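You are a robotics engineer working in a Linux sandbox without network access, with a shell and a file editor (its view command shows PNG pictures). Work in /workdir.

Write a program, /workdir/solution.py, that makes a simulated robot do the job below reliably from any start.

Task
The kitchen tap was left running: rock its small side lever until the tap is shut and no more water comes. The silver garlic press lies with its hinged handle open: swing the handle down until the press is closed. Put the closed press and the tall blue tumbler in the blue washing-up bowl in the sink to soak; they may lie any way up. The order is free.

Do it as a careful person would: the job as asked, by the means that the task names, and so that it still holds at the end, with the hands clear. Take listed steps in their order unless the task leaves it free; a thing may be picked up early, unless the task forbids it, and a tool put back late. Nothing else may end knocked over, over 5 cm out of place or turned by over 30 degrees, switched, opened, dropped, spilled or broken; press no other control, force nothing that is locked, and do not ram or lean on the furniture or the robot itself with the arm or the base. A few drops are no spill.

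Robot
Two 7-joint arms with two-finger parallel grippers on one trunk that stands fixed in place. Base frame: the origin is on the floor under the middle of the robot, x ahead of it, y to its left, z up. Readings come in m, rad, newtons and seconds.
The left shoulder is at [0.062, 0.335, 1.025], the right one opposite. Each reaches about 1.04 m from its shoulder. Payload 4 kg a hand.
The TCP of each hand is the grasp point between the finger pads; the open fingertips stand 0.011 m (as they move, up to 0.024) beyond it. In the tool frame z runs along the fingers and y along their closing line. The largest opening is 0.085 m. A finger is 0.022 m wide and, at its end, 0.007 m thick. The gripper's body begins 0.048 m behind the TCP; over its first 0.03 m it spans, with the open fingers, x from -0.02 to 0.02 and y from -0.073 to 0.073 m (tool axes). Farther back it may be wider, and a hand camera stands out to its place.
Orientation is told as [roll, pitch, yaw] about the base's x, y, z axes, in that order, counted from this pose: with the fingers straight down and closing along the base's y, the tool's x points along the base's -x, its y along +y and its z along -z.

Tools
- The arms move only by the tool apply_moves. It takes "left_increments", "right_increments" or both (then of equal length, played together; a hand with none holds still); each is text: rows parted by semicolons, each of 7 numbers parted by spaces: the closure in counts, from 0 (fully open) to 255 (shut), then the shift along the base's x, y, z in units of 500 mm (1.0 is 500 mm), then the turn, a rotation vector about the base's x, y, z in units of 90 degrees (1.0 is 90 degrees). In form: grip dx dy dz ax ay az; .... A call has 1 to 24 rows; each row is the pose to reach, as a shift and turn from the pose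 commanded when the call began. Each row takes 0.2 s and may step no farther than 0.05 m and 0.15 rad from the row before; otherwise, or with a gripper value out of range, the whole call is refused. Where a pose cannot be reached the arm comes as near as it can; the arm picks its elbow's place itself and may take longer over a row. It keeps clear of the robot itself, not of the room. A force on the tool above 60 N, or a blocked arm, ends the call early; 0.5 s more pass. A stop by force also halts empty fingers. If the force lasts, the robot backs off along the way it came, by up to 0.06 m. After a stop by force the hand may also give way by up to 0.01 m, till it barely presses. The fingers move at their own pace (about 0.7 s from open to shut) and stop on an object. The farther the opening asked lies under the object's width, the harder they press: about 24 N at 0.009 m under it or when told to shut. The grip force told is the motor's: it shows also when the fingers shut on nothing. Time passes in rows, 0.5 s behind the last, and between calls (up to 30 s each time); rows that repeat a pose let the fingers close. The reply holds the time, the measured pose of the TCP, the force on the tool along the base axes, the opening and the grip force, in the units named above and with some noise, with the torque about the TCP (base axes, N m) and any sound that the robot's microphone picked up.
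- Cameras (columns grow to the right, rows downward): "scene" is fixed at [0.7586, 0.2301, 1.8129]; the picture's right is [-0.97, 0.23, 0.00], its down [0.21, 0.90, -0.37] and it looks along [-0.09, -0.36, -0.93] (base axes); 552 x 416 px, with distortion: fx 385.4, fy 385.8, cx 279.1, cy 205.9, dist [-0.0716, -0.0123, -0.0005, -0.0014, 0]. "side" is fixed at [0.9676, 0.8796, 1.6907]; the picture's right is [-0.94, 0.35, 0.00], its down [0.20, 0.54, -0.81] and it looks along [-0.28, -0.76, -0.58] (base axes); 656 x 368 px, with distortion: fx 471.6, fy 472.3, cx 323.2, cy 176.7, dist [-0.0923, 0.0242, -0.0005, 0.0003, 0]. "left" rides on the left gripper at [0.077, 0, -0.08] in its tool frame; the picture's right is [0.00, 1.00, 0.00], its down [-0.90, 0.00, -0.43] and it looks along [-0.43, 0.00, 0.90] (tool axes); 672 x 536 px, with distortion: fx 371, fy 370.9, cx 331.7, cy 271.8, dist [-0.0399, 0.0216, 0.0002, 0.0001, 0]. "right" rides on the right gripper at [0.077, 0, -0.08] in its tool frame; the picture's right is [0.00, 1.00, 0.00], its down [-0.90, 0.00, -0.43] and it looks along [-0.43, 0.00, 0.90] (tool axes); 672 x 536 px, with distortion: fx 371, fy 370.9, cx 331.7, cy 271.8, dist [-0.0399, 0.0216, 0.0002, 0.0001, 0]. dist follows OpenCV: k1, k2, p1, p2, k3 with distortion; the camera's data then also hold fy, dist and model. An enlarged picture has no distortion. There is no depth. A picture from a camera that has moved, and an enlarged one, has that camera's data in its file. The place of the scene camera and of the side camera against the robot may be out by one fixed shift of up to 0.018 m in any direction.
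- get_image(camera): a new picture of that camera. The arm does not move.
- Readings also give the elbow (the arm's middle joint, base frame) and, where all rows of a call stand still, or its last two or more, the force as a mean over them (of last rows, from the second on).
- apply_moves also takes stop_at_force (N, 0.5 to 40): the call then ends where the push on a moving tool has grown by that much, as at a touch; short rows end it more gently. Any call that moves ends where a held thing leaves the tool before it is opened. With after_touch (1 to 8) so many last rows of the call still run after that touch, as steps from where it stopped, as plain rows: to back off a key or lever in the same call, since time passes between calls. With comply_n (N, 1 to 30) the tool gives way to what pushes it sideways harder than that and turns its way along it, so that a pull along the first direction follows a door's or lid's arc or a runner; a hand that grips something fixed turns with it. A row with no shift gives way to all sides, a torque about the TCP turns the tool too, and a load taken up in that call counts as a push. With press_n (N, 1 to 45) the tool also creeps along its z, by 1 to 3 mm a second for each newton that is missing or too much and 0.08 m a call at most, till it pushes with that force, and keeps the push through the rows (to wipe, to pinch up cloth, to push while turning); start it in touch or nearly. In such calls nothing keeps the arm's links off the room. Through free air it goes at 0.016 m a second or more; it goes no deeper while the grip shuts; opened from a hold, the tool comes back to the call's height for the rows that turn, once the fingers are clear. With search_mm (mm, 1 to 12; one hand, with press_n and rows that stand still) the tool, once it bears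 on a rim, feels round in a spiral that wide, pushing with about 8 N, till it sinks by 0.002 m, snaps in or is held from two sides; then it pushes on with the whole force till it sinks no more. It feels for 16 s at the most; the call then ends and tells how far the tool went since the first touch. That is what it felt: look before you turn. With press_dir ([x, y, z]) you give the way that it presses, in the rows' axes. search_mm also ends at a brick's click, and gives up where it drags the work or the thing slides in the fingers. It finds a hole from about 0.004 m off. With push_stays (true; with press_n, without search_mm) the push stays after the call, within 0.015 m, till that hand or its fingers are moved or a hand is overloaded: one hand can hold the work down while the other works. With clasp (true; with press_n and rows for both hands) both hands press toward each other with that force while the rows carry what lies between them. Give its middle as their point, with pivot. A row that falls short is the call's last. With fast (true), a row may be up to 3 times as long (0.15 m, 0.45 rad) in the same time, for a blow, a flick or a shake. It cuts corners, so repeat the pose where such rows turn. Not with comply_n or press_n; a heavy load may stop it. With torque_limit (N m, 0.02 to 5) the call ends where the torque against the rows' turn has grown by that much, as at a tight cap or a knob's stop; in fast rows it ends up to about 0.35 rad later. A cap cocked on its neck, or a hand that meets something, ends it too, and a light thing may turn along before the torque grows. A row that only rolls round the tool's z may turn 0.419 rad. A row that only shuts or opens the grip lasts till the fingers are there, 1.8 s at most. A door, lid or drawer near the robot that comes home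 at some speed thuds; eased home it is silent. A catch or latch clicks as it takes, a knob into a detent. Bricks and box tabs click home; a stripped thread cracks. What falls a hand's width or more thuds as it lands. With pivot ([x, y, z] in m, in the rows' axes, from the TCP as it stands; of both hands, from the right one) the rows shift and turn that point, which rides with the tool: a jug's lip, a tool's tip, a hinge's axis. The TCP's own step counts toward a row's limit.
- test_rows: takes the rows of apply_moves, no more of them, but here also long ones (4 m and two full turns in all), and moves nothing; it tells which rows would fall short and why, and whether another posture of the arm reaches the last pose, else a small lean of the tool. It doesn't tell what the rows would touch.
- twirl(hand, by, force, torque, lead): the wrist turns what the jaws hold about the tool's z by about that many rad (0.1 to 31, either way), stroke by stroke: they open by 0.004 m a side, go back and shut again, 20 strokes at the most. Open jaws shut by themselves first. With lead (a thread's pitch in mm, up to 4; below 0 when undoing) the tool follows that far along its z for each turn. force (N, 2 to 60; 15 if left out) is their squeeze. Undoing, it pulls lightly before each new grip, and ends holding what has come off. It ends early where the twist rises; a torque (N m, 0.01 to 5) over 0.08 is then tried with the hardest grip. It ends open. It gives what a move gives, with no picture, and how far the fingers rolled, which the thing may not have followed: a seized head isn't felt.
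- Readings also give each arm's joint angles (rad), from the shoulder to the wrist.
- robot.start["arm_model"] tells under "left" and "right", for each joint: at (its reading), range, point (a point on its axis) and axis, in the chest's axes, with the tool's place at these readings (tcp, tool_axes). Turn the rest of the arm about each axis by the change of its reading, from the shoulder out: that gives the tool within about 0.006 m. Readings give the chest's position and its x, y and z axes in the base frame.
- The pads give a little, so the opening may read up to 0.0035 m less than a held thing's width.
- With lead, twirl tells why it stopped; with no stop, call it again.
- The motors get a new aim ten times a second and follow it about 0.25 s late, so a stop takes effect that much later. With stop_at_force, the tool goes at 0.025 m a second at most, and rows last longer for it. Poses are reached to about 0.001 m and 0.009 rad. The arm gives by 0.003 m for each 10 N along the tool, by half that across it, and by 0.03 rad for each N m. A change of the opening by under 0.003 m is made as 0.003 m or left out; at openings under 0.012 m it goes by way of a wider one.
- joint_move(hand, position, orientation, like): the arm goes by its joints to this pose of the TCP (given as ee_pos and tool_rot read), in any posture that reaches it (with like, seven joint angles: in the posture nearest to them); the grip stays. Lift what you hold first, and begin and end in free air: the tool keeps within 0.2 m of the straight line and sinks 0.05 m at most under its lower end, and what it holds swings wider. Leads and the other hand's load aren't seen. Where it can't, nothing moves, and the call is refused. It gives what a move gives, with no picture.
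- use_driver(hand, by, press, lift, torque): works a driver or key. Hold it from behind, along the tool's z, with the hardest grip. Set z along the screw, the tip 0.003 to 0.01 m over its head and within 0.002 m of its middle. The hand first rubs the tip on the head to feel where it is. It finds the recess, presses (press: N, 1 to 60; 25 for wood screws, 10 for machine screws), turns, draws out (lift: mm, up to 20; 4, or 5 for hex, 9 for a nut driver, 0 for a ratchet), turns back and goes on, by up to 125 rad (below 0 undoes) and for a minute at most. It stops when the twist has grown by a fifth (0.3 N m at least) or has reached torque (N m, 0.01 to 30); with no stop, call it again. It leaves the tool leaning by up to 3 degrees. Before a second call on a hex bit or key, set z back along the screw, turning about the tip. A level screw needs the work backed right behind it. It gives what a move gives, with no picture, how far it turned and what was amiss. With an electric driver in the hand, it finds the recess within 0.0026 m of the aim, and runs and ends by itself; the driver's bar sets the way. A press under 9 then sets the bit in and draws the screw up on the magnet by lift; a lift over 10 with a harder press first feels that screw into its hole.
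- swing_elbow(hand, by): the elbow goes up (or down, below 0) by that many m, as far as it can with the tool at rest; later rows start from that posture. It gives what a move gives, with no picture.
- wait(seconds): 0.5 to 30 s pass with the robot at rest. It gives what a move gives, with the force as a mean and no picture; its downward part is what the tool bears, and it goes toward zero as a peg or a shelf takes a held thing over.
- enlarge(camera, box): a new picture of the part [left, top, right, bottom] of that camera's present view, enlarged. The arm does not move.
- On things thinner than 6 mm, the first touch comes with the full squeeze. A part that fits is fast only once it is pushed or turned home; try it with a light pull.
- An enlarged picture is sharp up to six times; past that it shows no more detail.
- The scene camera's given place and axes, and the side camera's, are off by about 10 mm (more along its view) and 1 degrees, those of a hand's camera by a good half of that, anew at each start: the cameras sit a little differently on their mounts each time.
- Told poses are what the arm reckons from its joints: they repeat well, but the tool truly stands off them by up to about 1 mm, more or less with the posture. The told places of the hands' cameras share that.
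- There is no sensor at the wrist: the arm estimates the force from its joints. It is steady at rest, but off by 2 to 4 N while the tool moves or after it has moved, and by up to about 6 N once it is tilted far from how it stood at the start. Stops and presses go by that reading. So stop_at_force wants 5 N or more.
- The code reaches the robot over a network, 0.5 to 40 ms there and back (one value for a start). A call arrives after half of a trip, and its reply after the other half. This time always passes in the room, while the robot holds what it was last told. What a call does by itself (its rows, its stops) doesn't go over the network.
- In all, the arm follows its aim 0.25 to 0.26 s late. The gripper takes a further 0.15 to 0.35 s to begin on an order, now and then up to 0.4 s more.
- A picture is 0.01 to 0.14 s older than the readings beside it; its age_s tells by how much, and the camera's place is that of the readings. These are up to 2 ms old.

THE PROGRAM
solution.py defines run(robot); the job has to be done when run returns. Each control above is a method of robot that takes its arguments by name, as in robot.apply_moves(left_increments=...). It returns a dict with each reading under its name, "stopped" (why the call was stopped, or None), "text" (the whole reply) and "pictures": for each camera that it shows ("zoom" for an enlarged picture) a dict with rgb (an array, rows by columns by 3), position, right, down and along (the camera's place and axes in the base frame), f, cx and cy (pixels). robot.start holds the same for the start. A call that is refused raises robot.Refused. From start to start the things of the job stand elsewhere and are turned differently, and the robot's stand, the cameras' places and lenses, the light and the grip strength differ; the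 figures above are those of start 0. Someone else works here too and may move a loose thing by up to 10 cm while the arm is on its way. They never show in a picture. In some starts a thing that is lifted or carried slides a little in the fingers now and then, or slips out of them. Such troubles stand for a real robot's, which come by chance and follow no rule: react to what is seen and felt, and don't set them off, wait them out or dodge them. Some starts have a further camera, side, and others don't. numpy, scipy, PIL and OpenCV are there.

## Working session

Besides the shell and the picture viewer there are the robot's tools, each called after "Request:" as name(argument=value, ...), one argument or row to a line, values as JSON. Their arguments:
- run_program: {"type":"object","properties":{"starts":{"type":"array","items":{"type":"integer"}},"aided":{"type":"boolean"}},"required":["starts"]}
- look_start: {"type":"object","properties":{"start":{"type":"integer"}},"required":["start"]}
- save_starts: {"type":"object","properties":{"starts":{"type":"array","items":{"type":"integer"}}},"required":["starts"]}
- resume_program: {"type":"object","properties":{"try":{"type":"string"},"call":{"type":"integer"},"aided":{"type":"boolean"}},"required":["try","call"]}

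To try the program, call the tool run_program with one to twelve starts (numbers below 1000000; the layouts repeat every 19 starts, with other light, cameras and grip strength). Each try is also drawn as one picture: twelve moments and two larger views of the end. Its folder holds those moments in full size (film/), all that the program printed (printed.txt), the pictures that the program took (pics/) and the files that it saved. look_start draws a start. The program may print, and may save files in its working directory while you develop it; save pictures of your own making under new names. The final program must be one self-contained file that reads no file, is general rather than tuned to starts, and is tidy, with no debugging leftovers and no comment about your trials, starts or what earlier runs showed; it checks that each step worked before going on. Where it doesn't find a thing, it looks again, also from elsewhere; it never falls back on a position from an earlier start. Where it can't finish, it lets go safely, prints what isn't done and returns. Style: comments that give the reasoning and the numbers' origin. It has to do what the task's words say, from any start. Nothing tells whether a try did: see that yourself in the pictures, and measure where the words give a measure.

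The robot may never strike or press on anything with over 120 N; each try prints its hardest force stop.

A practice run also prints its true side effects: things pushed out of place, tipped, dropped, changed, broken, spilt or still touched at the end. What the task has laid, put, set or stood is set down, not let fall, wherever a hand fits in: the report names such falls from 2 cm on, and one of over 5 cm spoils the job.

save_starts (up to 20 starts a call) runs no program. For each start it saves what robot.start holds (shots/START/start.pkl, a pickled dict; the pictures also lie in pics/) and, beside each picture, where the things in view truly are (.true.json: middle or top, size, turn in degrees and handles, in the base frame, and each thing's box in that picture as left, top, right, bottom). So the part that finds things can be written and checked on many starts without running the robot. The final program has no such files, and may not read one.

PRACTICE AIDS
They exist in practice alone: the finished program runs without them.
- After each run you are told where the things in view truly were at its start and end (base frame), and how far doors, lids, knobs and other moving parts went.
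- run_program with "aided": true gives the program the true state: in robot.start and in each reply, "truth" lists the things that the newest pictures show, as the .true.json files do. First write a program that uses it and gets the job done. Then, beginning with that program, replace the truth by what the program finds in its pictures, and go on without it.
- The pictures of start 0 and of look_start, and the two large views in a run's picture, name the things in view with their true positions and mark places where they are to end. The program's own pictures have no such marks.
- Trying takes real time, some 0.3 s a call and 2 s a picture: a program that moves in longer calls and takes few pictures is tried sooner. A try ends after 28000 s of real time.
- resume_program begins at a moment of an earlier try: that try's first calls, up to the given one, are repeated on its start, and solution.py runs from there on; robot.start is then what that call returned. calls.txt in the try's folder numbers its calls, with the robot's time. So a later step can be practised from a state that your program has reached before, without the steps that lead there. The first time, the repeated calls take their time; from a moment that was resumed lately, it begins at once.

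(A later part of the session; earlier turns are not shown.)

```bash
cd /workdir; cat src/g_job.py
```

```text
# ---------------------------------------------------------------------------------------------------------
# The two loose things
# ---------------------------------------------------------------------------------------------------------
# Places to look from: the TCP in the kitchen frame, then the tool's heading and tilt in degrees. They are
# above the tumbler and the open press. Within a list they differ in direction, which the calibration needs.
RIGHT_STATIONS = [(-0.13, -0.12, 1.20, 0, 25), (-0.13, -0.04, 1.17, -45, 48), (0.06, -0.02, 1.22, 12, 42),
                  (-0.20, -0.16, 1.20, 25, 48), (-0.10, 0.02, 1.20, 10, 20)]
PRESS_STATIONS = RIGHT_STATIONS[:2] + [(-0.03, -0.16, 1.17, 0, 3), (-0.24, -0.16, 1.20, 15, 36), RIGHT_STATIONS[4]]
LEFT_STATIONS = [(-0.17, 0.50, 1.26, 0, 25), (-0.13, 0.33, 1.25, 35, 40), (-0.13, 0.55, 1.25, -45, 45),
                 (-0.16, 0.25, 1.26, -25, 35), (-0.16, 0.68, 1.26, 10, 30)]
TAP_STATIONS = [(0.15, -0.01, 1.11, 5, 46), (0.13, 0.02, 1.09, 10, 52), (0.10, -0.02, 1.17, 12, 44)]
BOWL_STATIONS = {"right": [(0.03, 0.10, 1.06, 20, 28), (0.04, 0.02, 1.10, 40, 34),
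                           (0.02, 0.20, 1.08, 0, 28), (-0.02, 0.13, 1.08, 15, 38)],
                 "left": [(0.03, 0.22, 1.06, -20, 28), (0.04, 0.30, 1.10, -40, 34),
                          (0.01, 0.13, 1.08, 0, 28), (-0.02, 0.20, 1.10, -20, 36)]}
# From these, the right hand sees the whole way along which the left one carries.
WATCH_STATIONS = [(-0.11, -0.07, 1.16, 62, 70), (-0.11, -0.03, 1.18, 55, 62)]

# `goal` gives the tool's pose for a pose of the thing; the hand comes to it by way of the offsets `stages`.
Approach = namedtuple("Approach", "goal stages")


class Thing:
    """What the press and the tumbler share: a hand to handle it, and a pose that is kept as last seen."""

    def __init__(self, hand, *watchers):
        self.hand, self.watchers, self.room = hand, watchers, hand.room
        self.pose = None
        self.held = None                        # its pose in the tool frame, while the hand holds it

    def note(self, pose):
        self.pose = pose
        self.room.loose[self.name] = self.balls(pose)

    def is_in_bowl(self):
        if self.pose is None:
            return False
        middle = self.middle(self.pose)
        return middle[2] < BOWL_RIM_Z and np.linalg.norm(middle[:2] - self.room.bowl) < BOWL_FLOOR_R

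    def pick(self, views, guesses):
        """The best fitted pose that two views bear out, or one if it is the expected pose; else None.

        Each guess is a group of rough poses.
        """
        def best_fit(starts):
            poses = [self.fit(views, pose) for pose in starts if self.is_possible(pose)]
            return best_of(self.outline, [pose for pose in poses if pose is not None and self.is_possible(pose)], views)

        soft = [view.softened for view in views]
        rough = list(filter(self.is_possible, (best_of(self.outline, group, soft) for group in guesses)))
        rough = list(ranked(self.outline, np.array(rough), soft)[:10]) if rough else []
        nearer = [refine(self.outline, soft, pose, 2 * self.spread(views, pose), 5, 60)[0] for pose in rough]
        pose = best_fit(rough + nearer)
        if pose is None:
            return None
        pose = best_fit([pose] + [best_of(self.outline, group, views) for group in self.variants(pose)])
        if pose is None:
            return None
        # The true things agree by 0.55 or more, and mugs or the worktop's trim by up to 0.46. In the bowl
        # there are no such look-alikes, but glare on the water takes its toll.
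        least = 0.4 if self.room.over_basin(self.middle(pose)) else 0.48
        expected = self.pose is not None and self.distance(pose, self.pose) < 0.015
        return pose if witnesses(self.outline, pose, views, least) + expected > 1 else None

    def is_possible(self, pose):
        """The basin's edge can pass for a handle, but nothing lies in mid-air or under the worktop."""
        middle = self.middle(pose)
        return self.room.local(middle)[0] > WORKTOP[0] + 0.005 and self.room.over_basin(middle) == (middle[2] < SINK_Z)

    def in_tool(self, pose, position, axes):
        return self.moved(pose, Rotation.from_matrix(axes.T[None]), -position[None] @ axes)[0]

    def slipped(self, slips):
        """Its poses after each of these slips in the fingers: a shift and a rotation vector in the tool frame."""
        position, axes = self.hand.pose
        spin = Rotation.from_matrix(axes) * Rotation.from_rotvec(slips[:, 3:])
        return self.moved(self.held, spin, position + slips[:, :3] @ axes.T)

    def held_outline(self, slips, eye):
        return self.outline(self.slipped(slips), eye)

    def fit_slip(self, views, slip, spread):
        """The best slip within about `spread` of this one, with its merit and its mean agreement."""
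        return refine(self.held_outline, views, slip, spread * np.array([1, 1, 1, 10, 10, 10]), rounds=6, batch=60)

    def note_slip(self, slip):
        self.held = self.in_tool(self.slipped(slip[None])[0], *self.hand.pose)

    def look_in_hand(self):
        return [hand.look() for hand in (self.hand, *self.watchers)]

    def note_grip(self):
        """Note its place in the fingers, which have drawn it to their middle."""
        self.held = self.in_tool(self.pose, *self.hand.pose)
        self.note_slip(self.fit_slip(self.look_in_hand(), np.zeros(6), 0.001)[0])

    def note_release(self):
        """Note the pose in which it should come to rest from the hand's present place."""
        pose, self.held = self.slipped(np.zeros((1, 6)))[0], None
        self.note(self.settled(pose, self.bowl_floor if self.room.over_basin(self.middle(pose)) else WORKTOP_Z))

    def mishandled(self):
        """Forget what a slip or a fall may have changed."""

    def has_slid(self):
        """Look whether it has slid in the fingers, and if so note where to.

        From so close, wrong poses fit nearly as well as the right one. So another pose is only searched for
        once the noted one fails: that agrees by 0.58 or more while it is true, and by 0.5 at most after a slide.
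        """
        views = self.look_in_hand()
        before = self.fit_slip(views, np.zeros(6), 0.0003)[2]
        note('held', round(before, 2))  # DEV
        if before > 0.53:
            return False
        # Between two flat pads it can only turn about their closing line and slide square to that.
        down = np.r_[unit(-self.hand.axes[2] * [1, 0, 1]), 0, 0, 0]
        ways = np.array([down, np.r_[np.cross(down[:3], Y), 0, 0, 0], np.r_[0, 0, 0, Y]])
        slips = np.array([*itertools.product(np.arange(0, self.drop, 0.003), np.arange(-0.009, 0.01, 0.003),
                                             np.arange(-0.6, 0.61, 0.04))]) @ ways
        fits = [self.fit_slip(views, start, 0.001) for start in ranked(self.held_outline, slips, views)[:5]]
        slip, _, mean = max(fits, key=lambda fit: fit[2])
        note('SLID' if mean > max(before + 0.15, 0.55) else 'unsure', slip[:3] * 1000, slip[3:] / DEG, round(mean, 2))  # DEV
        if mean < max(before + 0.15, 0.55):
            return False
        self.note_slip(slip)
        return True

    def ways(self):
        """The two ways round in which the tool can stand astride it as it lies, first the one facing the wall."""
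        return sorted((0, np.pi), key=lambda way: -np.cos(self.pose[3] + way - self.room.heading))

    def distance(self, pose, other):
        """How far any part of it lies apart in two poses."""
        return np.linalg.norm((self.balls(pose) - self.balls(other))[:, :3], axis=1).max()


class Press(Thing):
    name, stations, worktop = "garlic press", PRESS_STATIONS, (WORKTOP[0], 0.12, WORKTOP[2], 0.25)
    drop, play = 0.03, 0.012                    # slides after which the pads are off it, and off its lower handle
    lifts = (0.04, 0.14, 0.23)                  # carried lower, it could slide down and be dragged along
    leans = (0,)                                # it is set down as it lay
    bowl_floor = BOWL_FLOOR_Z
    felt_shut = fallen = False
    outline, spread, fit = map(staticmethod, (press_outline, press_spread, fit_press))
    balls, moved = map(staticmethod, (press_balls, press_moved))

    @property
    def width(self):
        """On its side it is gripped across both handles, which also closes it."""
        return PRESS_SHUT_HEIGHT if is_tipped(self.pose) else HANDLE_WIDTH

    @property
    def opening(self):
        return min(0.045 + 0.1 * self.pose[6] * is_tipped(self.pose), FULL_OPENING)

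    def guess(self, view, area, floor):
        return guess_press(view, area, floor, self.fallen)

    def variants(self, pose):
        return press_variants(pose, self.fallen)

    def axis(self, pose):
        return press_axes(pose)[0]

    def middle(self, pose):
        return pose[:3] + 0.084 * self.axis(pose)

    def settled(self, pose, floor):
        """The pose in which it should come to rest when let go like this."""
        return np.r_[pose[:2], floor + PRESS_HINGE_Z, pose[3], self.pose[4:6], 0]

    def is_possible(self, pose):
        # It is known to lie open at first; a closed one, a mere bar, has look-alikes in the worktop's trim.
        return super().is_possible(pose) and (self.pose is not None or pose[6] > 10 * DEG)

    def note(self, pose):
        # The fitted angle can be out by several degrees, so only a plain gap counts against what was felt.
        self.felt_shut = self.felt_shut and pose[6] < 12 * DEG
        super().note(np.r_[pose[:6], 0] if self.felt_shut else pose)

    def note_grip(self):
        self.felt_shut, self.pose = True, np.r_[self.pose[:6], 0]
        super().note_grip()

    def mishandled(self):
        self.felt_shut, self.fallen = False, True

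    def is_open(self):
        return not (self.felt_shut or self.is_in_bowl() and self.pose[6] < 6 * DEG)

    def approaches(self):
        """From above, astride both handles near the centre of mass. The bowl is best reached with a tilted tool."""
        def goal(pose, way, tilt, reach):
            # The fingertips stay 4 mm above what the press lies on.
            height = 0.004 + fingertip(self.width) * np.cos(tilt) + FINGER_HALF_WIDTH * np.sin(tilt)
            return pose[:3] + reach * level(pose[3]) + (height - PRESS_HINGE_Z) * Z, tool(pose[3] + way, tilt)

        for reach, tilt, way in itertools.product((0.075, 0.062, 0.095), (25, 18, 32, 10, 3), self.ways()):
            yield Approach(partial(goal, way=way, tilt=tilt * DEG, reach=reach), np.outer((0.11, 0.06, 0.03, 0.0), Z))


class Tumbler(Thing):
    name, stations, worktop = "tumbler", LEFT_STATIONS, (WORKTOP[0], 0.02, -0.05, 0.85)
    width, opening = 2 * TUMBLER_MIDDLE_R, FULL_OPENING
    drop, play = 0.09, 1.0                      # it can be carried on however far it has slid
    lifts = (0.015, 0.06, 0.14, 0.23)           # carried low, it stands on the worktop again if it slides
    leans = (27, 33, 20, 0, -20, -27)           # it is round, so the tool may lean sideways when laying it down
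    bowl_floor = BOWL_FLOOR_Z + 0.025           # it comes to rest on the press
    outline, spread, fit = map(staticmethod, (tumbler_outline, tumbler_spread, fit_tumbler))
    balls, moved, axis = map(staticmethod, (tumbler_balls, tumbler_moved, tumbler_axis))
    guess, variants = map(staticmethod, (guess_tumbler, tumbler_variants))

    def middle(self, pose):
        return pose[:3]

    def settled(self, pose, floor):
        if pose[4] < 45 * DEG:
            return np.r_[pose[:2], floor + TUMBLER_HEIGHT / 2, 0, 0]
        return np.r_[pose[:2], max(pose[2], floor + TUMBLER_MIDDLE_R), pose[3], 88.3 * DEG]

    def approaches(self):
        """By its middle and square to its axis, so that it can be laid down: upright, it tips over in the water."""
        def from_side(pose, heading):
            return pose[:3], tool(heading, 82 * DEG)

        def from_above(pose, way, tilt):
            return pose[:3], tool(pose[3] + way, tilt)

        if self.pose[4] > 45 * DEG:             # it has fallen over
            for tilt, way in itertools.product(np.array([15, 22, 5]) * DEG, self.ways()):
                yield Approach(partial(from_above, way=way, tilt=tilt), np.outer((0.13, 0.09, 0.06, 0.03, 0.0), Z))
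            return
        headings = self.room.heading + np.array([-67, -75, -60, -52, -83, -45, -37, -90, -30]) * DEG
        # Reach allowing, the hand comes down so far away that it misses even a tumbler that has been moved toward it.
        for far, heading in itertools.product((0.16, 0.13, 0.10), headings):
            stages = np.outer((far, *np.linspace(far, 0, 6)), -from_side(self.pose, heading)[1][:, 2])
            stages[0] += 0.14 * Z
            yield Approach(partial(from_side, heading=heading), stages)


# ---------------------------------------------------------------------------------------------------------
# The job
# ---------------------------------------------------------------------------------------------------------
ATTEMPTS = 8


class Job:
    def __init__(self, robot):
        self.robot = robot
        self.room = Room(np.zeros(3))
        self.left, self.right = Hand(robot, "left", self.room), Hand(robot, "right", self.room)
        # The ends of the held tumbler are out of its own hand's sight, so the other hand watches it too.
        self.press, self.tumbler = Press(self.right), Tumbler(self.left, self.right)

    # -- Looking -------------------------------------------------------------------------------------------
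    def visit(self, hand, station):
        x, y, z, heading, tilt = station
        return hand.travel(self.room.point(x, y, z), tool(self.room.heading + heading * DEG, tilt * DEG))

    def look_round(self, hand, stations):
        """A view from each of these stations that the hand can reach."""
        return (hand.look() for station in stations if self.visit(hand, station))

    def locate_kitchen(self):
        """The kitchen frame to a few centimetres, which is enough to move about above everything."""
        fixed = [name for name in ("scene", "side") if name in self.robot.start["pictures"]]
        fits = [find_sink(View(self.robot.start["pictures"][name])) for name in fixed]
        for hand in (self.right, self.left, None):
            mean, pose = max(fits, key=lambda fit: fit[0])
            if mean > 0.64:                     # a frame that has slipped by the plate's width reaches 0.63
                self.room.set_pose(pose)
                return
            if hand is None:
                raise Unfinished("the sink was not found")
            hand.glide(hand.position + 0.05 * Z, turn(-25 * DEG * Y) @ hand.axes)
            fits = [find_sink(View(self.robot.get_image(camera=name)["pictures"][name])) for name in fixed]
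            fits.append(find_sink(hand.look()))

    def calibrate_hand(self, hand, stations, area):
        """Find the mount of this hand's camera. Returns the views that were taken for it."""
< truncated lines 283-355 >
...each(stage):
            position, axes = approach.goal(thing.pose)
            position = position + stage
            return hand.is_at(position, axes, 0.002) or not hand.glide(position, axes, stop_at_force=TOUCH)

        position, axes = approach.goal(thing.pose)
        if not hand.travel(position + approach.stages[0], axes):
            return False
        for stage in approach.stages:
            trail.append(hand.pose)
            pose = thing.fit([hand.look()], thing.pose) if reach(stage) else None
            if pose is None:
                break
            shift = thing.distance(pose, thing.pose)
            thing.note(pose)
            if shift > 0.02 or not reach(stage):        # one view errs by less than that: it has been moved
                break
        else:
            return True
        for pose in trail[:0:-1]:
            hand.glide(*pose, step=0.015)
        return False

    # -- The tap -------------------------------------------------------------------------------------------
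    def shut_tap(self):
        """Press the lever down with the shut fingertips. A grip would drag it up again as the arm gives way."""
        hand, room = self.right, self.room
        axes = tool(room.heading + 5 * DEG, 48 * DEG)           # passes between the tap's column and the soap

        def on_lever(angle):
            # The fingertips' far edge rests on the rod, three quarters of the way out.
            along = lever_direction(angle)
            contact = TAP_PIVOT + 0.06 * along + LEVER_RADIUS * np.array([along[2], 0, -along[0]])
            return room.point(*contact) + axes @ (FINGER_HALF_WIDTH, 0, -fingertip(0.0)), axes

        hand.set_opening(0.0)
        for view in self.look_round(hand, TAP_STATIONS[:1] + TAP_STATIONS * 2):
            angle, stream = find_lever([view], room), stream_strength(view, room)
            note('stream', stream)  # DEV
            if angle is None or stream is None:
                continue
            if angle < 4 * DEG and stream < 0.35:               # a stream agrees by over 0.5, none by under 0.2
                return
            # From 10 degrees short of the lever to 12 past its stop, where the force ends the stroke.
            stroke = [on_lever(a) for a in np.arange(angle + 10 * DEG, -12 * DEG, -2 * DEG)]
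            start, station = stroke[0][0], hand.pose
            if not (hand.glide(start - 0.04 * axes[:, 2], axes) or hand.glide(start, stop_at_force=10)):
                hand.play(stroke[1:], stop_at_force=10)
                hand.glide(start, step=0.015)
            hand.glide(start - 0.04 * axes[:, 2], step=0.02)
            hand.glide(*station)
        raise Unfinished("the water does not stop")

    # -- Closing the press ---------------------------------------------------------------------------------
    def closing_stroke(self):
        """A function that gives the tool's poses for swinging the handle shut, with the tool where it has room."""
        hand, press = self.right, self.press

        def on_handle(pose, angle, axes):
            """The tool's pose with the shut fingertips, 22 by 14 mm, on the handle's back."""
            _, _, _, upper, back = press_axes(np.r_[pose[:6], angle])
            # A steep handle is pushed near its end, or the end would meet the gripper's body.
            contact = pose[:3] + np.interp(angle, (65 * DEG, 85 * DEG), (0.125, 0.16)) * upper + PRESS_TOP * back
            edge = np.clip(-2 * back @ axes, -1, 1) * (FINGER_HALF_WIDTH, 0.007, 0)
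            return contact - axes @ (edge + fingertip(0.0) * Z), axes

        def stroke(pose, heading, tilt):
            # From 12 degrees short of the handle to 5 past shut, where the force ends the stroke.
            angles = np.linspace(pose[6] + 12 * DEG, -5 * DEG, 24)
            return [on_handle(pose, angle, tool(pose[3] + heading, tilt * DEG)) for angle in angles]

        def gap(option):
            poses = stroke(press.pose, *option)
            way_in = [(poses[0][0] + up * Z, poses[0][1]) for up in (0.06, 0.06, 0.0)]
            return min(hand.clearance(way_in, 0.0), hand.clearance(poses[::3], 0.0, ignore=[press.name]), 0.012)

        # Best is a tool that leans only in the handle's own plane, and so can't push the press sideways.
        in_plane = [(heading, tilt) for tilt in (0, 15, -10, 28) for heading in (0, np.pi)]
        any_way = [(self.room.heading - press.pose[3] + heading * DEG, tilt)
                   for tilt in (10, 20, 30) for heading in (0, -30, 30, -60, 60, -90, 90)]
        best = max(in_plane + any_way, key=gap)
        note('close option', best, gap(best))  # DEV
        if gap(best) < 0.002:
            raise Unfinished("there is no room to reach the press's handle")
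        return partial(stroke, heading=best[0], tilt=best[1])

    def close_press(self):
        """Swing the handle down with the shut fingertips until it bears on the other one, then look at it."""
        hand, press, stroke = self.right, self.press, self.closing_stroke()
        hand.set_opening(0.0)
        if self.home_in(press, Approach(lambda pose: stroke(pose)[0], np.outer((0.06, 0.03, 0.0), Z))):
            poses = stroke(press.pose)
            stopped = hand.play(poses, stop_at_force=TOUCH + 2)
            # The stroke ends 11 mm below the back of the shut handle; 4 mm above that back would be 2 degrees.
            press.felt_shut = bool(stopped) and hand.position[2] < poses[-1][0][2] + 0.015
            note('FELT', press.felt_shut, round(hand.position[2] - poses[-1][0][2], 4))  # DEV
            press.note(np.r_[press.pose[:6], 0])
            self.withdraw(hand, Z)
        self.locate(press)

    # -- Bringing a thing to the bowl ----------------------------------------------------------------------
    def withdraw(self, hand, back):
        """Draw the hand back the way it came in, then up out of the sink."""
        hand.glide(hand.position + 0.09 * back, step=0.015)
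        if hand.position[2] < SINK_Z + 0.06:
            hand.glide(np.r_[hand.position[:2], SINK_Z + 0.06])

    def bowl_poses(self, thing, held):
        """Poses of the tool that lay the thing in the middle of the bowl: level and easy to reach first."""
        along, middle, load = thing.axis(held), thing.middle(held), thing.balls(held)
        tilt = np.arctan(along[2] / along[0])
        outward = heading_of(self.room.bowl - thing.hand.shoulder[:2])
        # Sloping by 20 degrees, it still comes to rest with its middle only 3 cm above where it will lie.
        for slope in np.array([0, 7, -7, 14, -14, 20, -20]) * DEG:
            options = [turn(lean * DEG * level(heading)) @ tool(heading, tilt + slope)
                       for heading in outward + np.arange(0, 360, 15) * DEG for lean in thing.leans]
            options.sort(key=lambda axes: np.linalg.norm(axes[:, 2] - tool(outward, 28 * DEG)[:, 2]))
            for axes in options[:4 * len(thing.leans)]:
                height = thing.bowl_floor - lowest(placed(load, np.zeros(3), axes))
                yield np.r_[self.room.bowl - (axes @ middle)[:2], height], axes

    def level_routes(self, start, over, axes):
        """Routes from the tool's pose `start` up to the height of the place `over` the bowl and to it, best first.

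        The thing keeps its way up on them, and only swings round toward the heading of the tool's last `axes`.
        """
        room, (position, upright) = self.room, start
        lifted = np.r_[position[:2], over[2]], upright
        spin = heading_of(axes[:, 2]) - heading_of(upright[:, 2])
        swung = [turn(angle * Z) @ upright for angle in (spin, 0.3 * spin, 0.0, -0.45, 0.45, -0.7)]
        direct = [[lifted, (over, late)] for late in swung]
        if np.linalg.norm((position - over)[:2]) < 0.04:
            return [[start]] + direct
        if room.over_basin(position, 0.04):
            return direct
        # Best is to cross the basin's edge in front of the bowl, where there is no gap to fall into.
        here, there = room.local(position)[1], room.local(over)[1]
        fronts = [room.point(-0.075, np.clip(here, there - near, there + near), over[2]) for near in (0.05, 0.15)]
        return [[lifted, (front, early), (over, late)]
                for front in fronts for late in swung for early in (late, upright)] + direct

    def plan_carry(self, thing, held, start, lifts):
        """A clear way from the tool's pose `start` to above the bowl, and the TCP's place in the bowl; or None."""
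        hand, room, load = thing.hand, self.room, thing.balls(held)
        ignore = [other.name for other in (self.press, self.tumbler) if other is thing or other.is_in_bowl()]
        # The bowl is at the end of the arm's reach, so the way down into it slants outward.
        entry = Z - 0.2 * level(heading_of(room.bowl - hand.shoulder[:2]))

        def has_room(pose):
            way_in = [(pose[0] + up * entry, pose[1]) for up in (0.12, 0.06, 0.01)]
            return hand.clearance(way_in, thing.opening, load, ignore) > 0.005

        targets = list(itertools.islice(filter(has_room, self.bowl_poses(thing, held)), 4))
        hang = start[0][2] - lowest(placed(load, *start))
        for lift, (position, axes) in itertools.product(lifts, targets):
            over, last = position + (SINK_Z + lift + hang - position[2]) * entry, (position + 0.12 * entry, axes)
            for stops in self.level_routes(start, over, axes):
                way = stops[:1] + [pose for a, b in zip(stops, stops[1:] + [last]) for pose in swing(a, b)]
                if hand.clearance(way, thing.width, load, ignore) > 0.007:
                    return way, position
        return None

    def choose_approach(self, thing):
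        """The first of the thing's approaches that is clear and leaves a way on to the bowl."""
        for lift, approach in itertools.product(thing.lifts, thing.approaches()):
            position, axes = approach.goal(thing.pose)
            way_in = [(position + stage + 0.004 * Z, axes) for stage in (approach.stages[0], *approach.stages)]
            if (thing.hand.clearance(way_in, thing.opening, ignore=[thing.name]) > 0.003
                    and self.plan_carry(thing, thing.in_tool(thing.pose, position, axes), (position, axes), [lift])):
                return approach
        raise Unfinished(f"there is no clear way to take the {thing.name} to the bowl")

    def carry(self, thing):
        """Carry the held thing down into the bowl. Tells whether it rests there, with the grip still sound."""
        hand, room, gripped, lifts = thing.hand, self.room, thing.held, thing.lifts
        for _ in range(ATTEMPTS):
            spoilt = thing.distance(thing.held, gripped) > thing.play or abs(hand.opening - thing.width) > 0.006
            if hand.is_empty() or spoilt and not room.over_basin(hand.position, 0.02):
                break
            plan = self.plan_carry(thing, thing.held, hand.pose, lifts)
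            if plan is None:
                break
            way, position = plan
            for pose in way:
                # Tipping the tool takes the wrist close to straight, where only a move by the joints is safe.
                # That is done over the bowl. Elsewhere a thing that has slid could catch, so it is watched.
                tipping = pose[1][2] @ hand.axes[2] < np.cos(3 * DEG)
                stopped = hand.follow([pose]) if tipping else hand.glide(*pose, stop_at_force=TOUCH)
                if hand.is_empty() or not tipping and thing.has_slid():
                    break
                if stopped:
                    # Taking up the weight can stop the lift. Later it is something in the way, to be passed higher.
                    lifts = lifts if pose is way[0] else lifts[1:] or lifts
                    break
            else:
                bowl = room.bowl
                self.see_bowl(thing.look_in_hand())
                if np.linalg.norm(room.bowl - bowl) > 0.008:
                    continue
                hand.glide(position - (thing.bowl_floor - BOWL_FLOOR_Z + 0.015) * Z, step=0.01, stop_at_force=TOUCH)
                note('set down', hand.position - position)  # DEV
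                # A touch far above the floor is the bowl's wall, not a place to let go.
                if hand.position[2] < position[2] + 0.03:
                    return not hand.is_empty()
                hand.glide(*way[-1], step=0.015)
                thing.has_slid()
        return False

    def bring(self, thing):
        """One attempt to take the thing and lay it in the bowl. It ends with the thing's pose seen anew."""
        hand, room, approach = thing.hand, self.room, self.choose_approach(thing)
        for watcher in thing.watchers:
            any(self.visit(watcher, station) for station in WATCH_STATIONS)
        hand.set_opening(thing.opening)
        if self.home_in(thing, approach):
            hand.set_opening(0.0)
            if abs(hand.opening - thing.width) < 0.005:
                thing.note_grip()
                if not self.carry(thing):
                    thing.mishandled()
                    self.lower(thing)
                thing.note_release()
            hand.set_opening(thing.opening)
            self.withdraw(hand, -hand.axes[:, 2] if room.over_basin(hand.position) else unit(approach.stages[-2]))
        self.locate(thing)

    def lower(self, thing):
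        """Lower what the hand still holds until it touches, wherever that is: it must not be let fall."""
        hand = thing.hand
        if not hand.is_empty():
            floor = BASIN_Z if self.room.over_basin(hand.position) else WORKTOP_Z
            hand.glide(np.r_[hand.position[:2], floor], step=0.01, stop_at_force=TOUCH)

    def put_in_bowl(self, thing):
        self.locate(thing)
        for _ in range(ATTEMPTS):
            is_open = thing is self.press and thing.is_open()
            if is_open and not is_tipped(thing.pose):
                self.close_press()
            elif thing.is_in_bowl() and not is_open:
                return
            else:
                self.bring(thing)
        raise Unfinished("the attempts are used up")

    def attempt(self, step, failure):
        """Carry out a step and park both hands. Tells whether the step worked, and prints what isn't done."""
        try:
            step()
            return True
        except Unfinished as reason:
            print(f"Not done: {failure}, because {reason}.")
            return False
        finally:
            for hand in (self.left, self.right):
                hand.travel(*hand.rest_pose())


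def run(robot):
    job = Job(robot)
    if job.attempt(job.survey, "the whole job"):
        job.attempt(job.shut_tap, "shutting the tap")
        job.attempt(partial(job.put_in_bowl, job.press), "closing the garlic press and putting it in the bowl")
        job.attempt(partial(job.put_in_bowl, job.tumbler), "putting the tumbler in the bowl")
    dev_end(job)  # DEV
```

```bash
cd /workdir; for s in 51 56 54; do echo "== $s"; awk '{printf "%s:%s:%s  ", $1, $2, substr($4,1,2)} END{print ""}' runs/025_start$s/calls.txt | cut -c1-4200; done; ls runs/025_start51/pics | tr '\n' ' '; ls runs/025_start51/film
```

```text
== 51
1:8.0:jo  2:16.2:jo  3:16.2:ge  4:20.9:jo  5:20.9:ge  6:26.1:jo  7:26.1:ge  8:31.5:jo  9:32.6:jo  10:32.6:ge  11:37.5:jo  12:37.5:ge  13:46.0:jo  14:46.0:ge  15:48.6:ap  16:52.9:jo  17:52.9:ge  18:58.1:jo  19:58.1:ge  20:66.9:jo  21:66.9:ge  22:73.0:jo  23:74.9:ap  24:78.0:jo  25:78.1:ge  26:79.8:ap  27:81.9:ap  28:85.8:ap  29:87.5:ap  30:88.6:ap  31:91.0:ap  32:91.0:ge  33:94.2:jo  34:95.1:ap  35:97.6:jo  36:97.6:ge  37:105.9:jo  38:105.9:ge  39:115.5:jo  40:115.5:ge  41:126.0:ap  42:132.2:jo  43:132.2:ge  44:134.1:ap  45:134.1:ge  46:135.9:ap  47:135.9:ge  48:143.8:ap  49:145.8:ap  50:146.7:ap  51:154.1:jo  52:154.2:ge  53:162.2:jo  54:162.2:ge  55:170.9:jo  56:170.9:ge  57:181.8:ap  58:186.8:jo  59:186.8:ge  60:189.3:ap  61:189.3:ge  62:191.2:ap  63:191.2:ge  64:193.0:ap  65:193.0:ge  66:194.6:ap  67:194.6:ge  68:196.9:ap  69:196.9:ge  70:197.8:ap  71:199.3:ap  72:201.2:ap  73:202.9:ap  74:207.2:jo  75:207.2:ge  76:216.6:jo  77:216.6:ge  78:226.5:jo  79:226.5:ge  80:242.1:ap  81:248.5:jo  82:248.5:ge  83:250.3:ap  84:250.3:ge  85:252.2:ap  86:252.2:ge  87:257.2:ap  88:259.1:ap  89:260.1:ap  90:267.1:jo  91:267.1:ge  92:276.5:jo  93:276.5:ge  94:286.4:jo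  95:286.4:ge  96:300.6:ap  97:305.8:jo  98:305.8:ge  99:308.4:ap  100:308.4:ge  101:309.2:ap  102:311.0:ap  103:311.0:ge  104:312.8:ap  105:312.8:ge  106:313.6:ap  107:315.1:ap  108:315.1:ge  109:317.4:ap  110:317.4:ge  111:319.4:ap  112:320.9:ap  113:322.6:ap  114:324.1:ap  115:328.3:jo  116:328.4:ge  117:337.6:jo  118:337.6:ge  119:347.4:jo  120:347.4:ge  121:362.2:ap  122:369.1:jo  123:369.1:ge  124:370.9:ap  125:370.9:ge  126:372.7:ap  127:372.7:ge  128:378.1:ap  129:379.9:ap  130:380.8:ap  131:388.3:jo  132:388.4:ge  133:397.6:jo  134:397.6:ge  135:407.3:jo  136:407.3:ge  137:421.7:ap  138:425.7:jo  139:425.7:ge  140:427.5:ap  141:427.5:ge  142:429.5:ap  143:429.5:ge  144:434.8:ap  145:436.5:ap  146:437.5:ap  147:440.7:jo  148:440.7:ge  149:449.9:jo  150:450.0:ge  151:460.1:jo  152:460.1:ge  153:476.5:ap  154:480.6:jo  155:480.6:ge  156:481.4:ap  157:483.9:ap  158:483.9:ge  159:485.7:ap  160:485.7:ge  161:487.6:ap  162:487.6:ge  163:489.2:ap  164:489.2:ge  165:491.6:ap  166:491.6:ge  167:495.6:ap  168:495.7:ge  169:499.8:ap  170:499.8:ge  171:503.8:ap  172:503.8:ge  173:506.2:ap  174:506.3:ge  175:508.7:ap  176:508.7:ge  177:511.1:ap  178:511.1:ge  179:513.5:ap  180:513.5:ge  181:517.9:ap  182:517.9:ge  183:518.0:ge  184:523.9:ap  185:525.2:ap  186:526.9:ap  187:528.2:ap  188:529.7:ap  189:531.8:jo  190:531.8:ge  191:538.3:jo  192:538.4:ge  193:546.4:jo  194:546.4:ge  195:562.9:jo  196:563.9:ap  197:565.0:jo  198:565.0:ge  199:570.2:jo  200:570.2:ge  201:579.0:jo  202:579.0:ge  203:587.7:jo  204:589.4:ap  205:592.5:jo  206:592.5:ge  207:598.7:ap  208:598.7:ge  209:600.5:ap  210:600.5:ge  211:602.4:ap  212:602.4:ge  213:604.2:ap  214:604.2:ge  215:606.1:ap  216:606.1:ge  217:607.9:ap  218:607.9:ge  219:609.8:ap  220:609.8:ge  221:609.8:ge  222:611.1:ap  223:611.1:ge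  224:611.1:ge  225:616.0:ap  226:616.0:ge  227:616.0:ge  228:621.0:ap  229:621.0:ge  230:621.0:ge  231:625.9:ap  232:625.9:ge  233:626.0:ge  234:630.2:ap  235:630.2:ge  236:630.3:ge  237:634.6:ap  238:634.6:ge  239:634.6:ge  240:636.8:jo  241:639.0:jo  242:641.8:jo  243:645.7:jo  244:649.9:jo  245:649.9:ge  246:649.9:ge  247:655.9:ap  248:657.2:ap  249:659.1:ap  250:660.2:ap  251:661.9:ap  252:667.9:jo  253:667.9:ge  254:671.1:jo  255:671.1:ge  256:676.5:jo  257:676.5:ge  258:682.0:jo  259:688.8:jo  
== 56
1:8.2:jo  2:16.5:jo  3:16.5:ge  4:21.8:jo  5:21.8:ge  6:27.5:jo  7:27.5:ge  8:33.3:jo  9:35.3:jo  10:35.3:ge  11:39.7:jo  12:39.7:ge  13:48.2:jo  14:48.2:ge  15:50.7:ap  16:55.6:jo  17:55.6:ge  18:60.3:jo  19:60.3:ge  20:69.0:jo  21:69.1:ge  22:75.1:jo  23:76.8:ap  24:80.2:jo  25:80.2:ge  26:81.8:ap  27:83.9:ap  28:88.0:ap  29:88.9:ap  30:90.0:ap  31:91.7:ap  32:91.7:ge  33:95.1:jo  34:96.0:ap  35:97.5:jo  36:97.5:ge  37:106.1:jo  38:106.1:ge  39:115.2:jo  40:115.2:ge  41:125.3:ap  42:126.8:jo  43:126.8:ge  44:128.6:ap  45:128.6:ge  46:130.4:ap  47:130.4:ge  48:138.2:ap  49:140.2:ap  50:141.1:ap  51:143.2:jo  52:143.2:ge  53:151.8:jo  54:151.8:ge  55:160.8:jo  56:160.8:ge  57:171.7:ap  58:177.5:jo  59:177.5:ge  60:180.1:ap  61:180.1:ge  62:181.9:ap  63:181.9:ge  64:183.7:ap  65:183.8:ge  66:185.4:ap  67:185.4:ge  68:187.8:ap  69:187.8:ge  70:189.8:ap  71:191.5:ap  72:193.4:ap  73:194.9:ap  74:200.0:jo  75:200.0:ge  76:210.0:jo  77:210.0:ge  78:220.6:jo  79:220.6:ge  80:234.6:ap  81:239.2:jo  82:239.2:ge  83:241.0:ap  84:241.0:ge  85:242.8:ap  86:242.8:ge  87:247.9:ap  88:249.6:ap  89:250.5:ap  90:254.7:jo  91:254.8:ge  92:264.6:jo  93:264.6:ge  94:274.8:jo  95:274.8:ge  96:290.7:ap  97:296.3:jo  98:296.3:ge  99:298.9:ap  100:298.9:ge  101:300.8:ap  102:300.8:ge  103:302.5:ap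  104:302.6:ge  105:303.4:ap  106:304.7:ap  107:304.7:ge  108:307.1:ap  109:307.2:ge  110:309.9:ap  111:309.9:ge  112:312.7:ap  113:312.7:ge  114:315.4:ap  115:315.4:ge  116:318.2:ap  117:318.2:ge  118:322.5:ap  119:322.5:ge  120:326.9:ap  121:326.9:ge  122:331.0:ap  123:331.0:ge  124:331.1:ge  125:337.1:ap  126:338.4:ap  127:340.2:ap  128:341.6:ap  129:343.1:ap  130:345.2:jo  131:345.2:ge  132:352.1:jo  133:352.1:ge  134:360.7:jo  135:360.8:ge  136:377.0:jo  137:377.9:ap  138:379.9:jo  139:379.9:ge  140:384.5:jo  141:384.5:ge  142:393.3:jo  143:393.3:ge  144:402.2:jo  145:404.3:ap  146:407.8:jo  147:407.8:ge  148:414.0:ap  149:414.0:ge  150:415.9:ap  151:415.9:ge  152:417.7:ap  153:417.7:ge  154:419.6:ap  155:419.6:ge  156:421.4:ap  157:421.4:ge  158:423.2:ap  159:423.2:ge  160:425.3:ap  161:425.3:ge  162:425.4:ge  163:426.7:ap  164:426.7:ge  165:426.8:ge  166:432.0:ap  167:432.0:ge  168:432.1:ge  169:436.4:ap  170:436.4:ge  171:436.5:ge  172:440.8:ap  173:440.8:ge  174:440.8:ge  175:443.6:jo  176:446.3:jo  177:449.9:jo  178:454.0:jo  179:457.1:jo  180:457.1:ge  181:457.1:ge  182:462.8:ap  183:464.3:ap  184:466.0:ap  185:467.1:ap  186:469.2:ap  187:474.4:jo  188:474.4:ge  189:477.5:jo  190:477.6:ge  191:482.5:jo  192:482.5:ge  193:488.4:jo  194:495.1:jo  
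== 54
1:8.1:jo  2:17.4:jo  3:17.4:ge  4:22.2:jo  5:22.2:ge  6:27.5:jo  7:27.5:ge  8:32.9:jo  9:33.8:jo  10:33.8:ge  11:38.8:jo  12:38.8:ge  13:47.4:jo  14:47.4:ge  15:49.7:ap  16:54.0:jo  17:54.0:ge  18:59.3:jo  19:59.3:ge  20:68.1:jo  21:68.2:ge  22:74.5:jo  23:76.2:ap  24:79.4:jo  25:79.4:ge  26:81.1:ap  27:83.2:ap  28:87.2:ap  29:88.2:ap  30:89.4:ap  31:90.9:ap  32:90.9:ge  33:94.1:jo  34:95.0:ap  35:96.9:jo  36:96.9:ge  37:104.8:jo  38:104.8:ge  39:113.5:jo  40:113.5:ge  41:124.3:ap  42:125.8:jo  43:125.8:ge  44:127.6:ap  45:127.6:ge  46:129.5:ap  47:129.5:ge  48:137.6:ap  49:139.5:ap  50:140.4:ap  51:142.9:jo  52:142.9:ge  53:150.8:jo  54:150.8:ge  55:159.5:jo  56:159.5:ge  57:170.7:ap  58:174.6:jo  59:174.6:ge  60:177.2:ap  61:177.2:ge  62:179.0:ap  63:179.0:ge  64:180.8:ap  65:180.8:ge  66:182.4:ap  67:182.4:ge  68:184.8:ap  69:184.8:ge  70:189.6:ap  71:189.6:ge  72:194.3:ap  73:194.3:ge  74:198.7:ap  75:198.7:ge  76:203.2:ap  77:203.2:ge  78:207.3:ap  79:207.3:ge  80:207.4:ge  81:213.5:ap  82:215.0:ap  83:216.7:ap  84:218.1:ap  85:219.6:ap  86:221.1:jo  87:221.1:ge  88:226.4:jo  89:226.5:ge  90:233.2:jo  91:233.2:ge  92:244.4:jo  93:245.3:ap  94:246.5:jo  95:246.5:ge  96:251.8:jo  97:251.8:ge  98:260.6:jo  99:260.6:ge  100:269.1:jo  101:270.8:ap  102:273.7:jo  103:273.7:ge  104:279.9:ap  105:279.9:ge  106:281.7:ap  107:281.7:ge  108:283.5:ap  109:283.6:ge  110:285.4:ap  111:285.4:ge  112:287.3:ap  113:287.3:ge  114:289.1:ap  115:289.1:ge  116:291.2:ap  117:291.2:ge  118:291.2:ge  119:292.6:ap  120:292.6:ge  121:292.6:ge  122:297.4:ap  123:297.4:ge  124:297.4:ge  125:302.1:ap  126:302.1:ge  127:302.1:ge  128:306.9:ap  129:306.9:ge  130:306.9:ge  131:311.5:ap  132:311.5:ge  133:311.5:ge  134:315.9:ap  135:315.9:ge  136:315.9:ge  137:317.8:jo  138:319.2:jo  139:321.4:jo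  140:324.4:jo  141:326.4:jo  142:326.4:ge  143:326.5:ge  144:332.4:ap  145:333.7:ap  146:335.5:ap  147:336.6:ap  148:338.5:ap  149:344.2:jo  150:344.2:ge  151:347.4:jo  152:347.4:ge  153:352.8:jo  154:352.8:ge  155:358.5:jo  156:365.2:jo  
000_left.json 000_left.png 000_right.json 000_right.png 000_scene.json 000_scene.png 000_side.json 000_side.png 005_right.json 005_right.png 007_right.json 007_right.png 010_right.json 010_right.png 014_left.json 014_left.png 017_left.json 017_left.png 020_left.json 020_left.png 024_left.json 024_left.png 027_left.json 027_left.png 030_left.json 030_left.png 036_right.json 036_right.png 045_right.json 045_right.png 050_right.json 050_right.png 053_right.json 053_right.png 056_right.json 056_right.png 060_right.json 060_right.png 063_right.json 063_right.png 065_right.json 065_right.png 072_right.json 072_right.png 074_right.json 074_right.png 077_right.json 077_right.png 081_right.json 081_right.png 083_right.json 083_right.png 085_right.json 085_right.png 088_right.json 088_right.png 090_right.json 090_right.png 092_right.json 092_right.png 099_right.json 099_right.png 101_right.json 101_right.png 104_right.json 104_right.png 108_right.json 108_right.png 110_right.json 110_right.png 112_right.json 112_right.png 118_right.json 118_right.png 121_right.json 121_right.png 123_right.json 123_right.png 127_right.json 127_right.png 129_right.json 129_right.png 132_right.json 132_right.png 134_right.json 134_right.png 137_right.json 137_right.png 140_right.json 140_right.png 146_right.json 146_right.png 149_right.json 149_right.png 151_right.json 151_right.png 155_right.json 155_right.png 157_right.json 157_right.png 159_right.json 159_right.png 165_right.json 165_right.png 167_right.json 167_right.png 169_right.json 169_right.png 173_right.json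 173_right.png 175_right.json 175_right.png 177_right.json 177_right.png 182_right.json 182_right.png 185_right.json 185_right.png 187_right.json 187_right.png 191_right.json 191_right.png 194_right.json 194_right.png 196_right.json 196_right.png 198_right.json 198_right.png 200_right.json 200_right.png 202_right.json 202_right.png 204_right.json 204_right.png 206_right.json 206_right.png 209_right.json 209_right.png 211_right.json 211_right.png 213_right.json 213_right.png 215_right.json 215_right.png 217_right.json 217_right.png 219_right.json 219_right.png 220_right.json 220_right.png 228_right.json 228_right.png 230_right.json 230_right.png 232_right.json 232_right.png 237_left.json 237_left.png 239_left.json 239_left.png 241_left.json 241_left.png 245_left.json 245_left.png 248_left.json 248_left.png 250_left.json 250_left.png 252_left.json 252_left.png 254_left.json 254_left.png 256_left.json 256_left.png 258_left.json 258_left.png 260_left.json 260_left.png 261_right.json 261_right.png 263_left.json 263_left.png 264_right.json 264_right.png 266_left.json 266_left.png 267_right.json 267_right.png 269_left.json 269_left.png 270_right.json 270_right.png 272_left.json 272_left.png 273_right.json 273_right.png 276_left.json 276_left.png 277_right.json 277_right.png 279_left.json 279_left.png 280_right.json 280_right.png 286_left.json 286_left.png 287_right.json 287_right.png 295_left.json 295_left.png 297_left.json 297_left.png 299_left.json 299_left.png 00_0s.png
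01_31s.png
02_58s.png
03_86s.png
04_116s.png
05_154s.png
06_193s.png
07_257s.png
08_338s.png
09_450s.png
10_563s.png
11_689s.png
```

View /workdir/runs/025_start51/film.png

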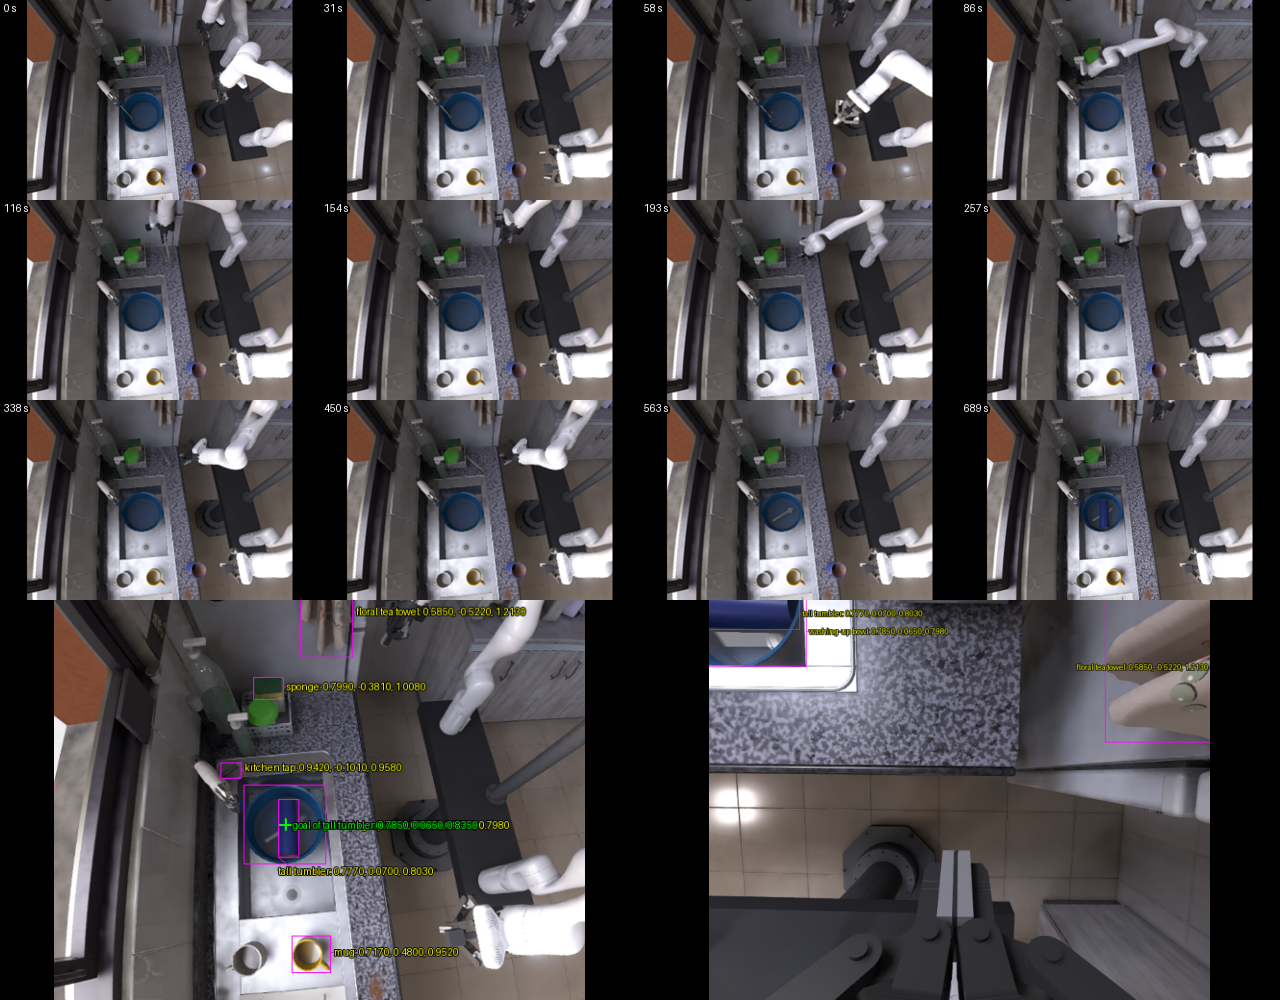

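```bash
cd /workdir; cat > /tmp/mont.py <<'E'
import sys,glob
from PIL import Image, ImageDraw
d,out=sys.argv[1],sys.argv[2]; names=sys.argv[3:]
W,H=336,268; cols=4; rows=(len(names)+cols-1)//cols
im=Image.new('RGB',(W*cols,H*rows))
for i,n in enumerate(names):
    p=Image.open(glob.glob(f'{d}/pics/{n}_*.png')[0]).convert('RGB').resize((W,H))
    ImageDraw.Draw(p).text((4,4),n,fill=(255,255,0)); im.paste(p,(W*(i%cols),H*(i//cols)))
im.save(out)
E
python3 /tmp/mont.py runs/025_start51 /tmp/m51.png 088 090 092 099 132 134 137 140 146 149 155 159 165 169 177 196; ls runs/025_start56/pics/*.png | xargs -n1 basename | sed 's/.png//' | tr '\n' ' '
```

```text
000_left 000_right 000_scene 000_side 005_right 008_right 011_right 015_left 018_left 021_left 025_left 027_left 030_left 036_right 044_right 049_right 052_right 055_right 059_right 061_right 063_right 069_right 072_right 075_right 079_right 081_right 084_right 086_right 088_right 090_right 097_right 100_right 102_right 106_right 108_right 110_right 116_right 119_right 121_right 125_right 127_right 129_right 131_right 134_right 137_right 139_right 141_right 143_right 145_right 147_right 150_right 152_right 153_right 161_right 163_right 165_right 170_left 172_left 174_left 179_left 181_left 183_left 185_left 187_left 189_left 191_left 194_left 195_right 197_left 198_right 200_left 201_right 203_left 204_right 206_left 207_right 214_left 215_right 223_left 225_left 227_left 
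```

View /tmp/m51.png

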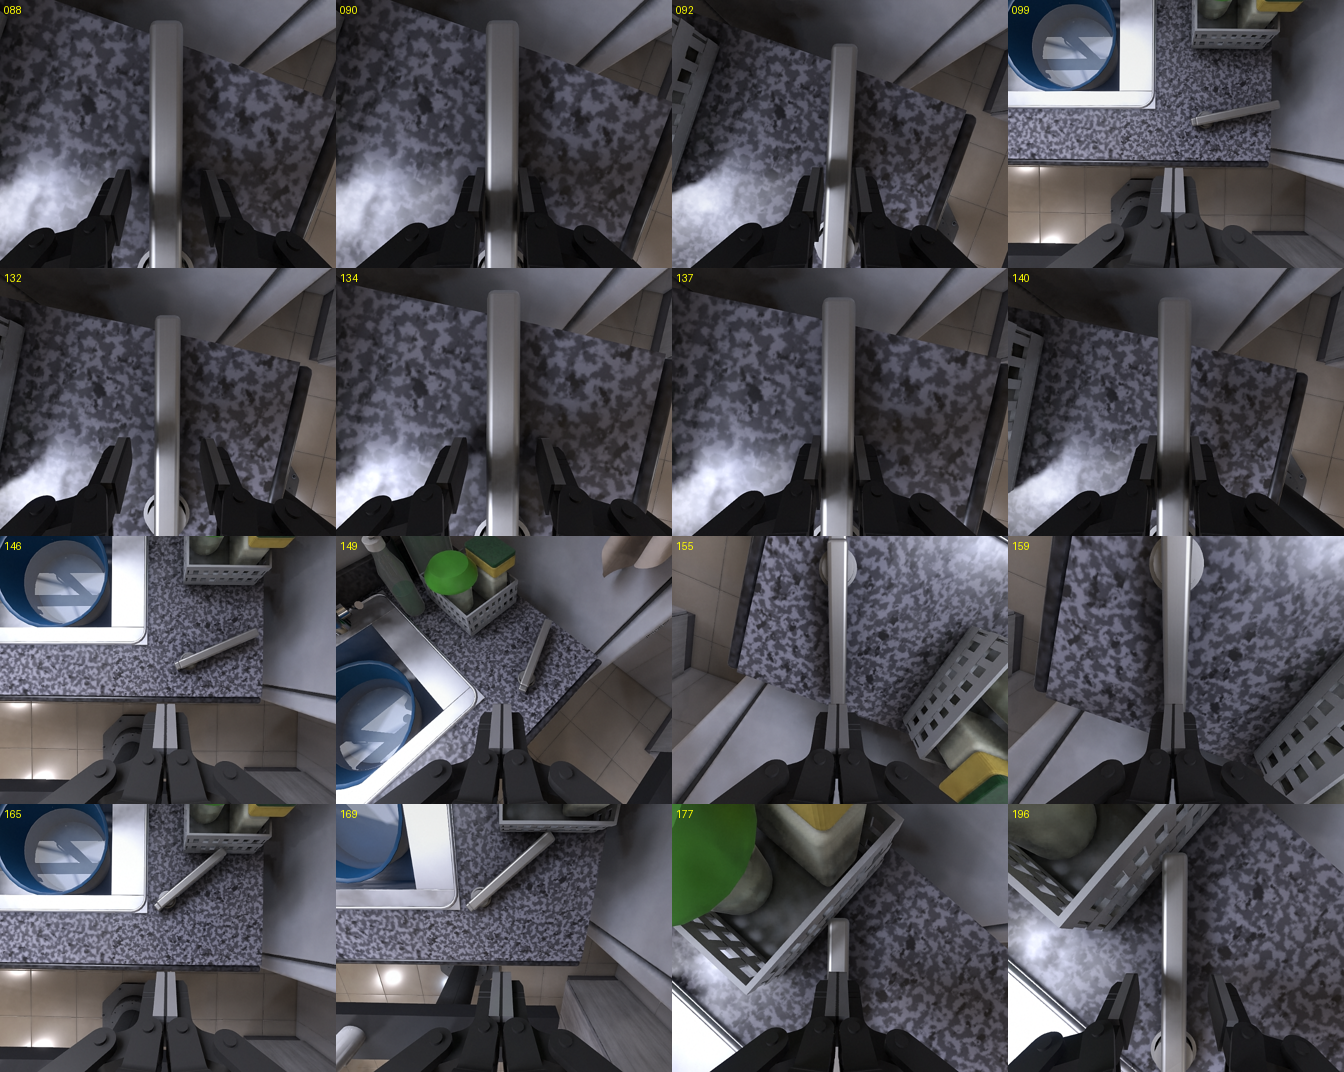

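```bash
cd /workdir; python3 /tmp/mont.py runs/025_start51 /tmp/m51b.png 118 121 127 129 146 151 155 157 159 165 167 173 175 177 182 185;  python3 /tmp/mont.py runs/025_start56 /tmp/m56.png 069 079 086 088 090 097 100 102 106 110 116 119
```

```text
(no output)
```

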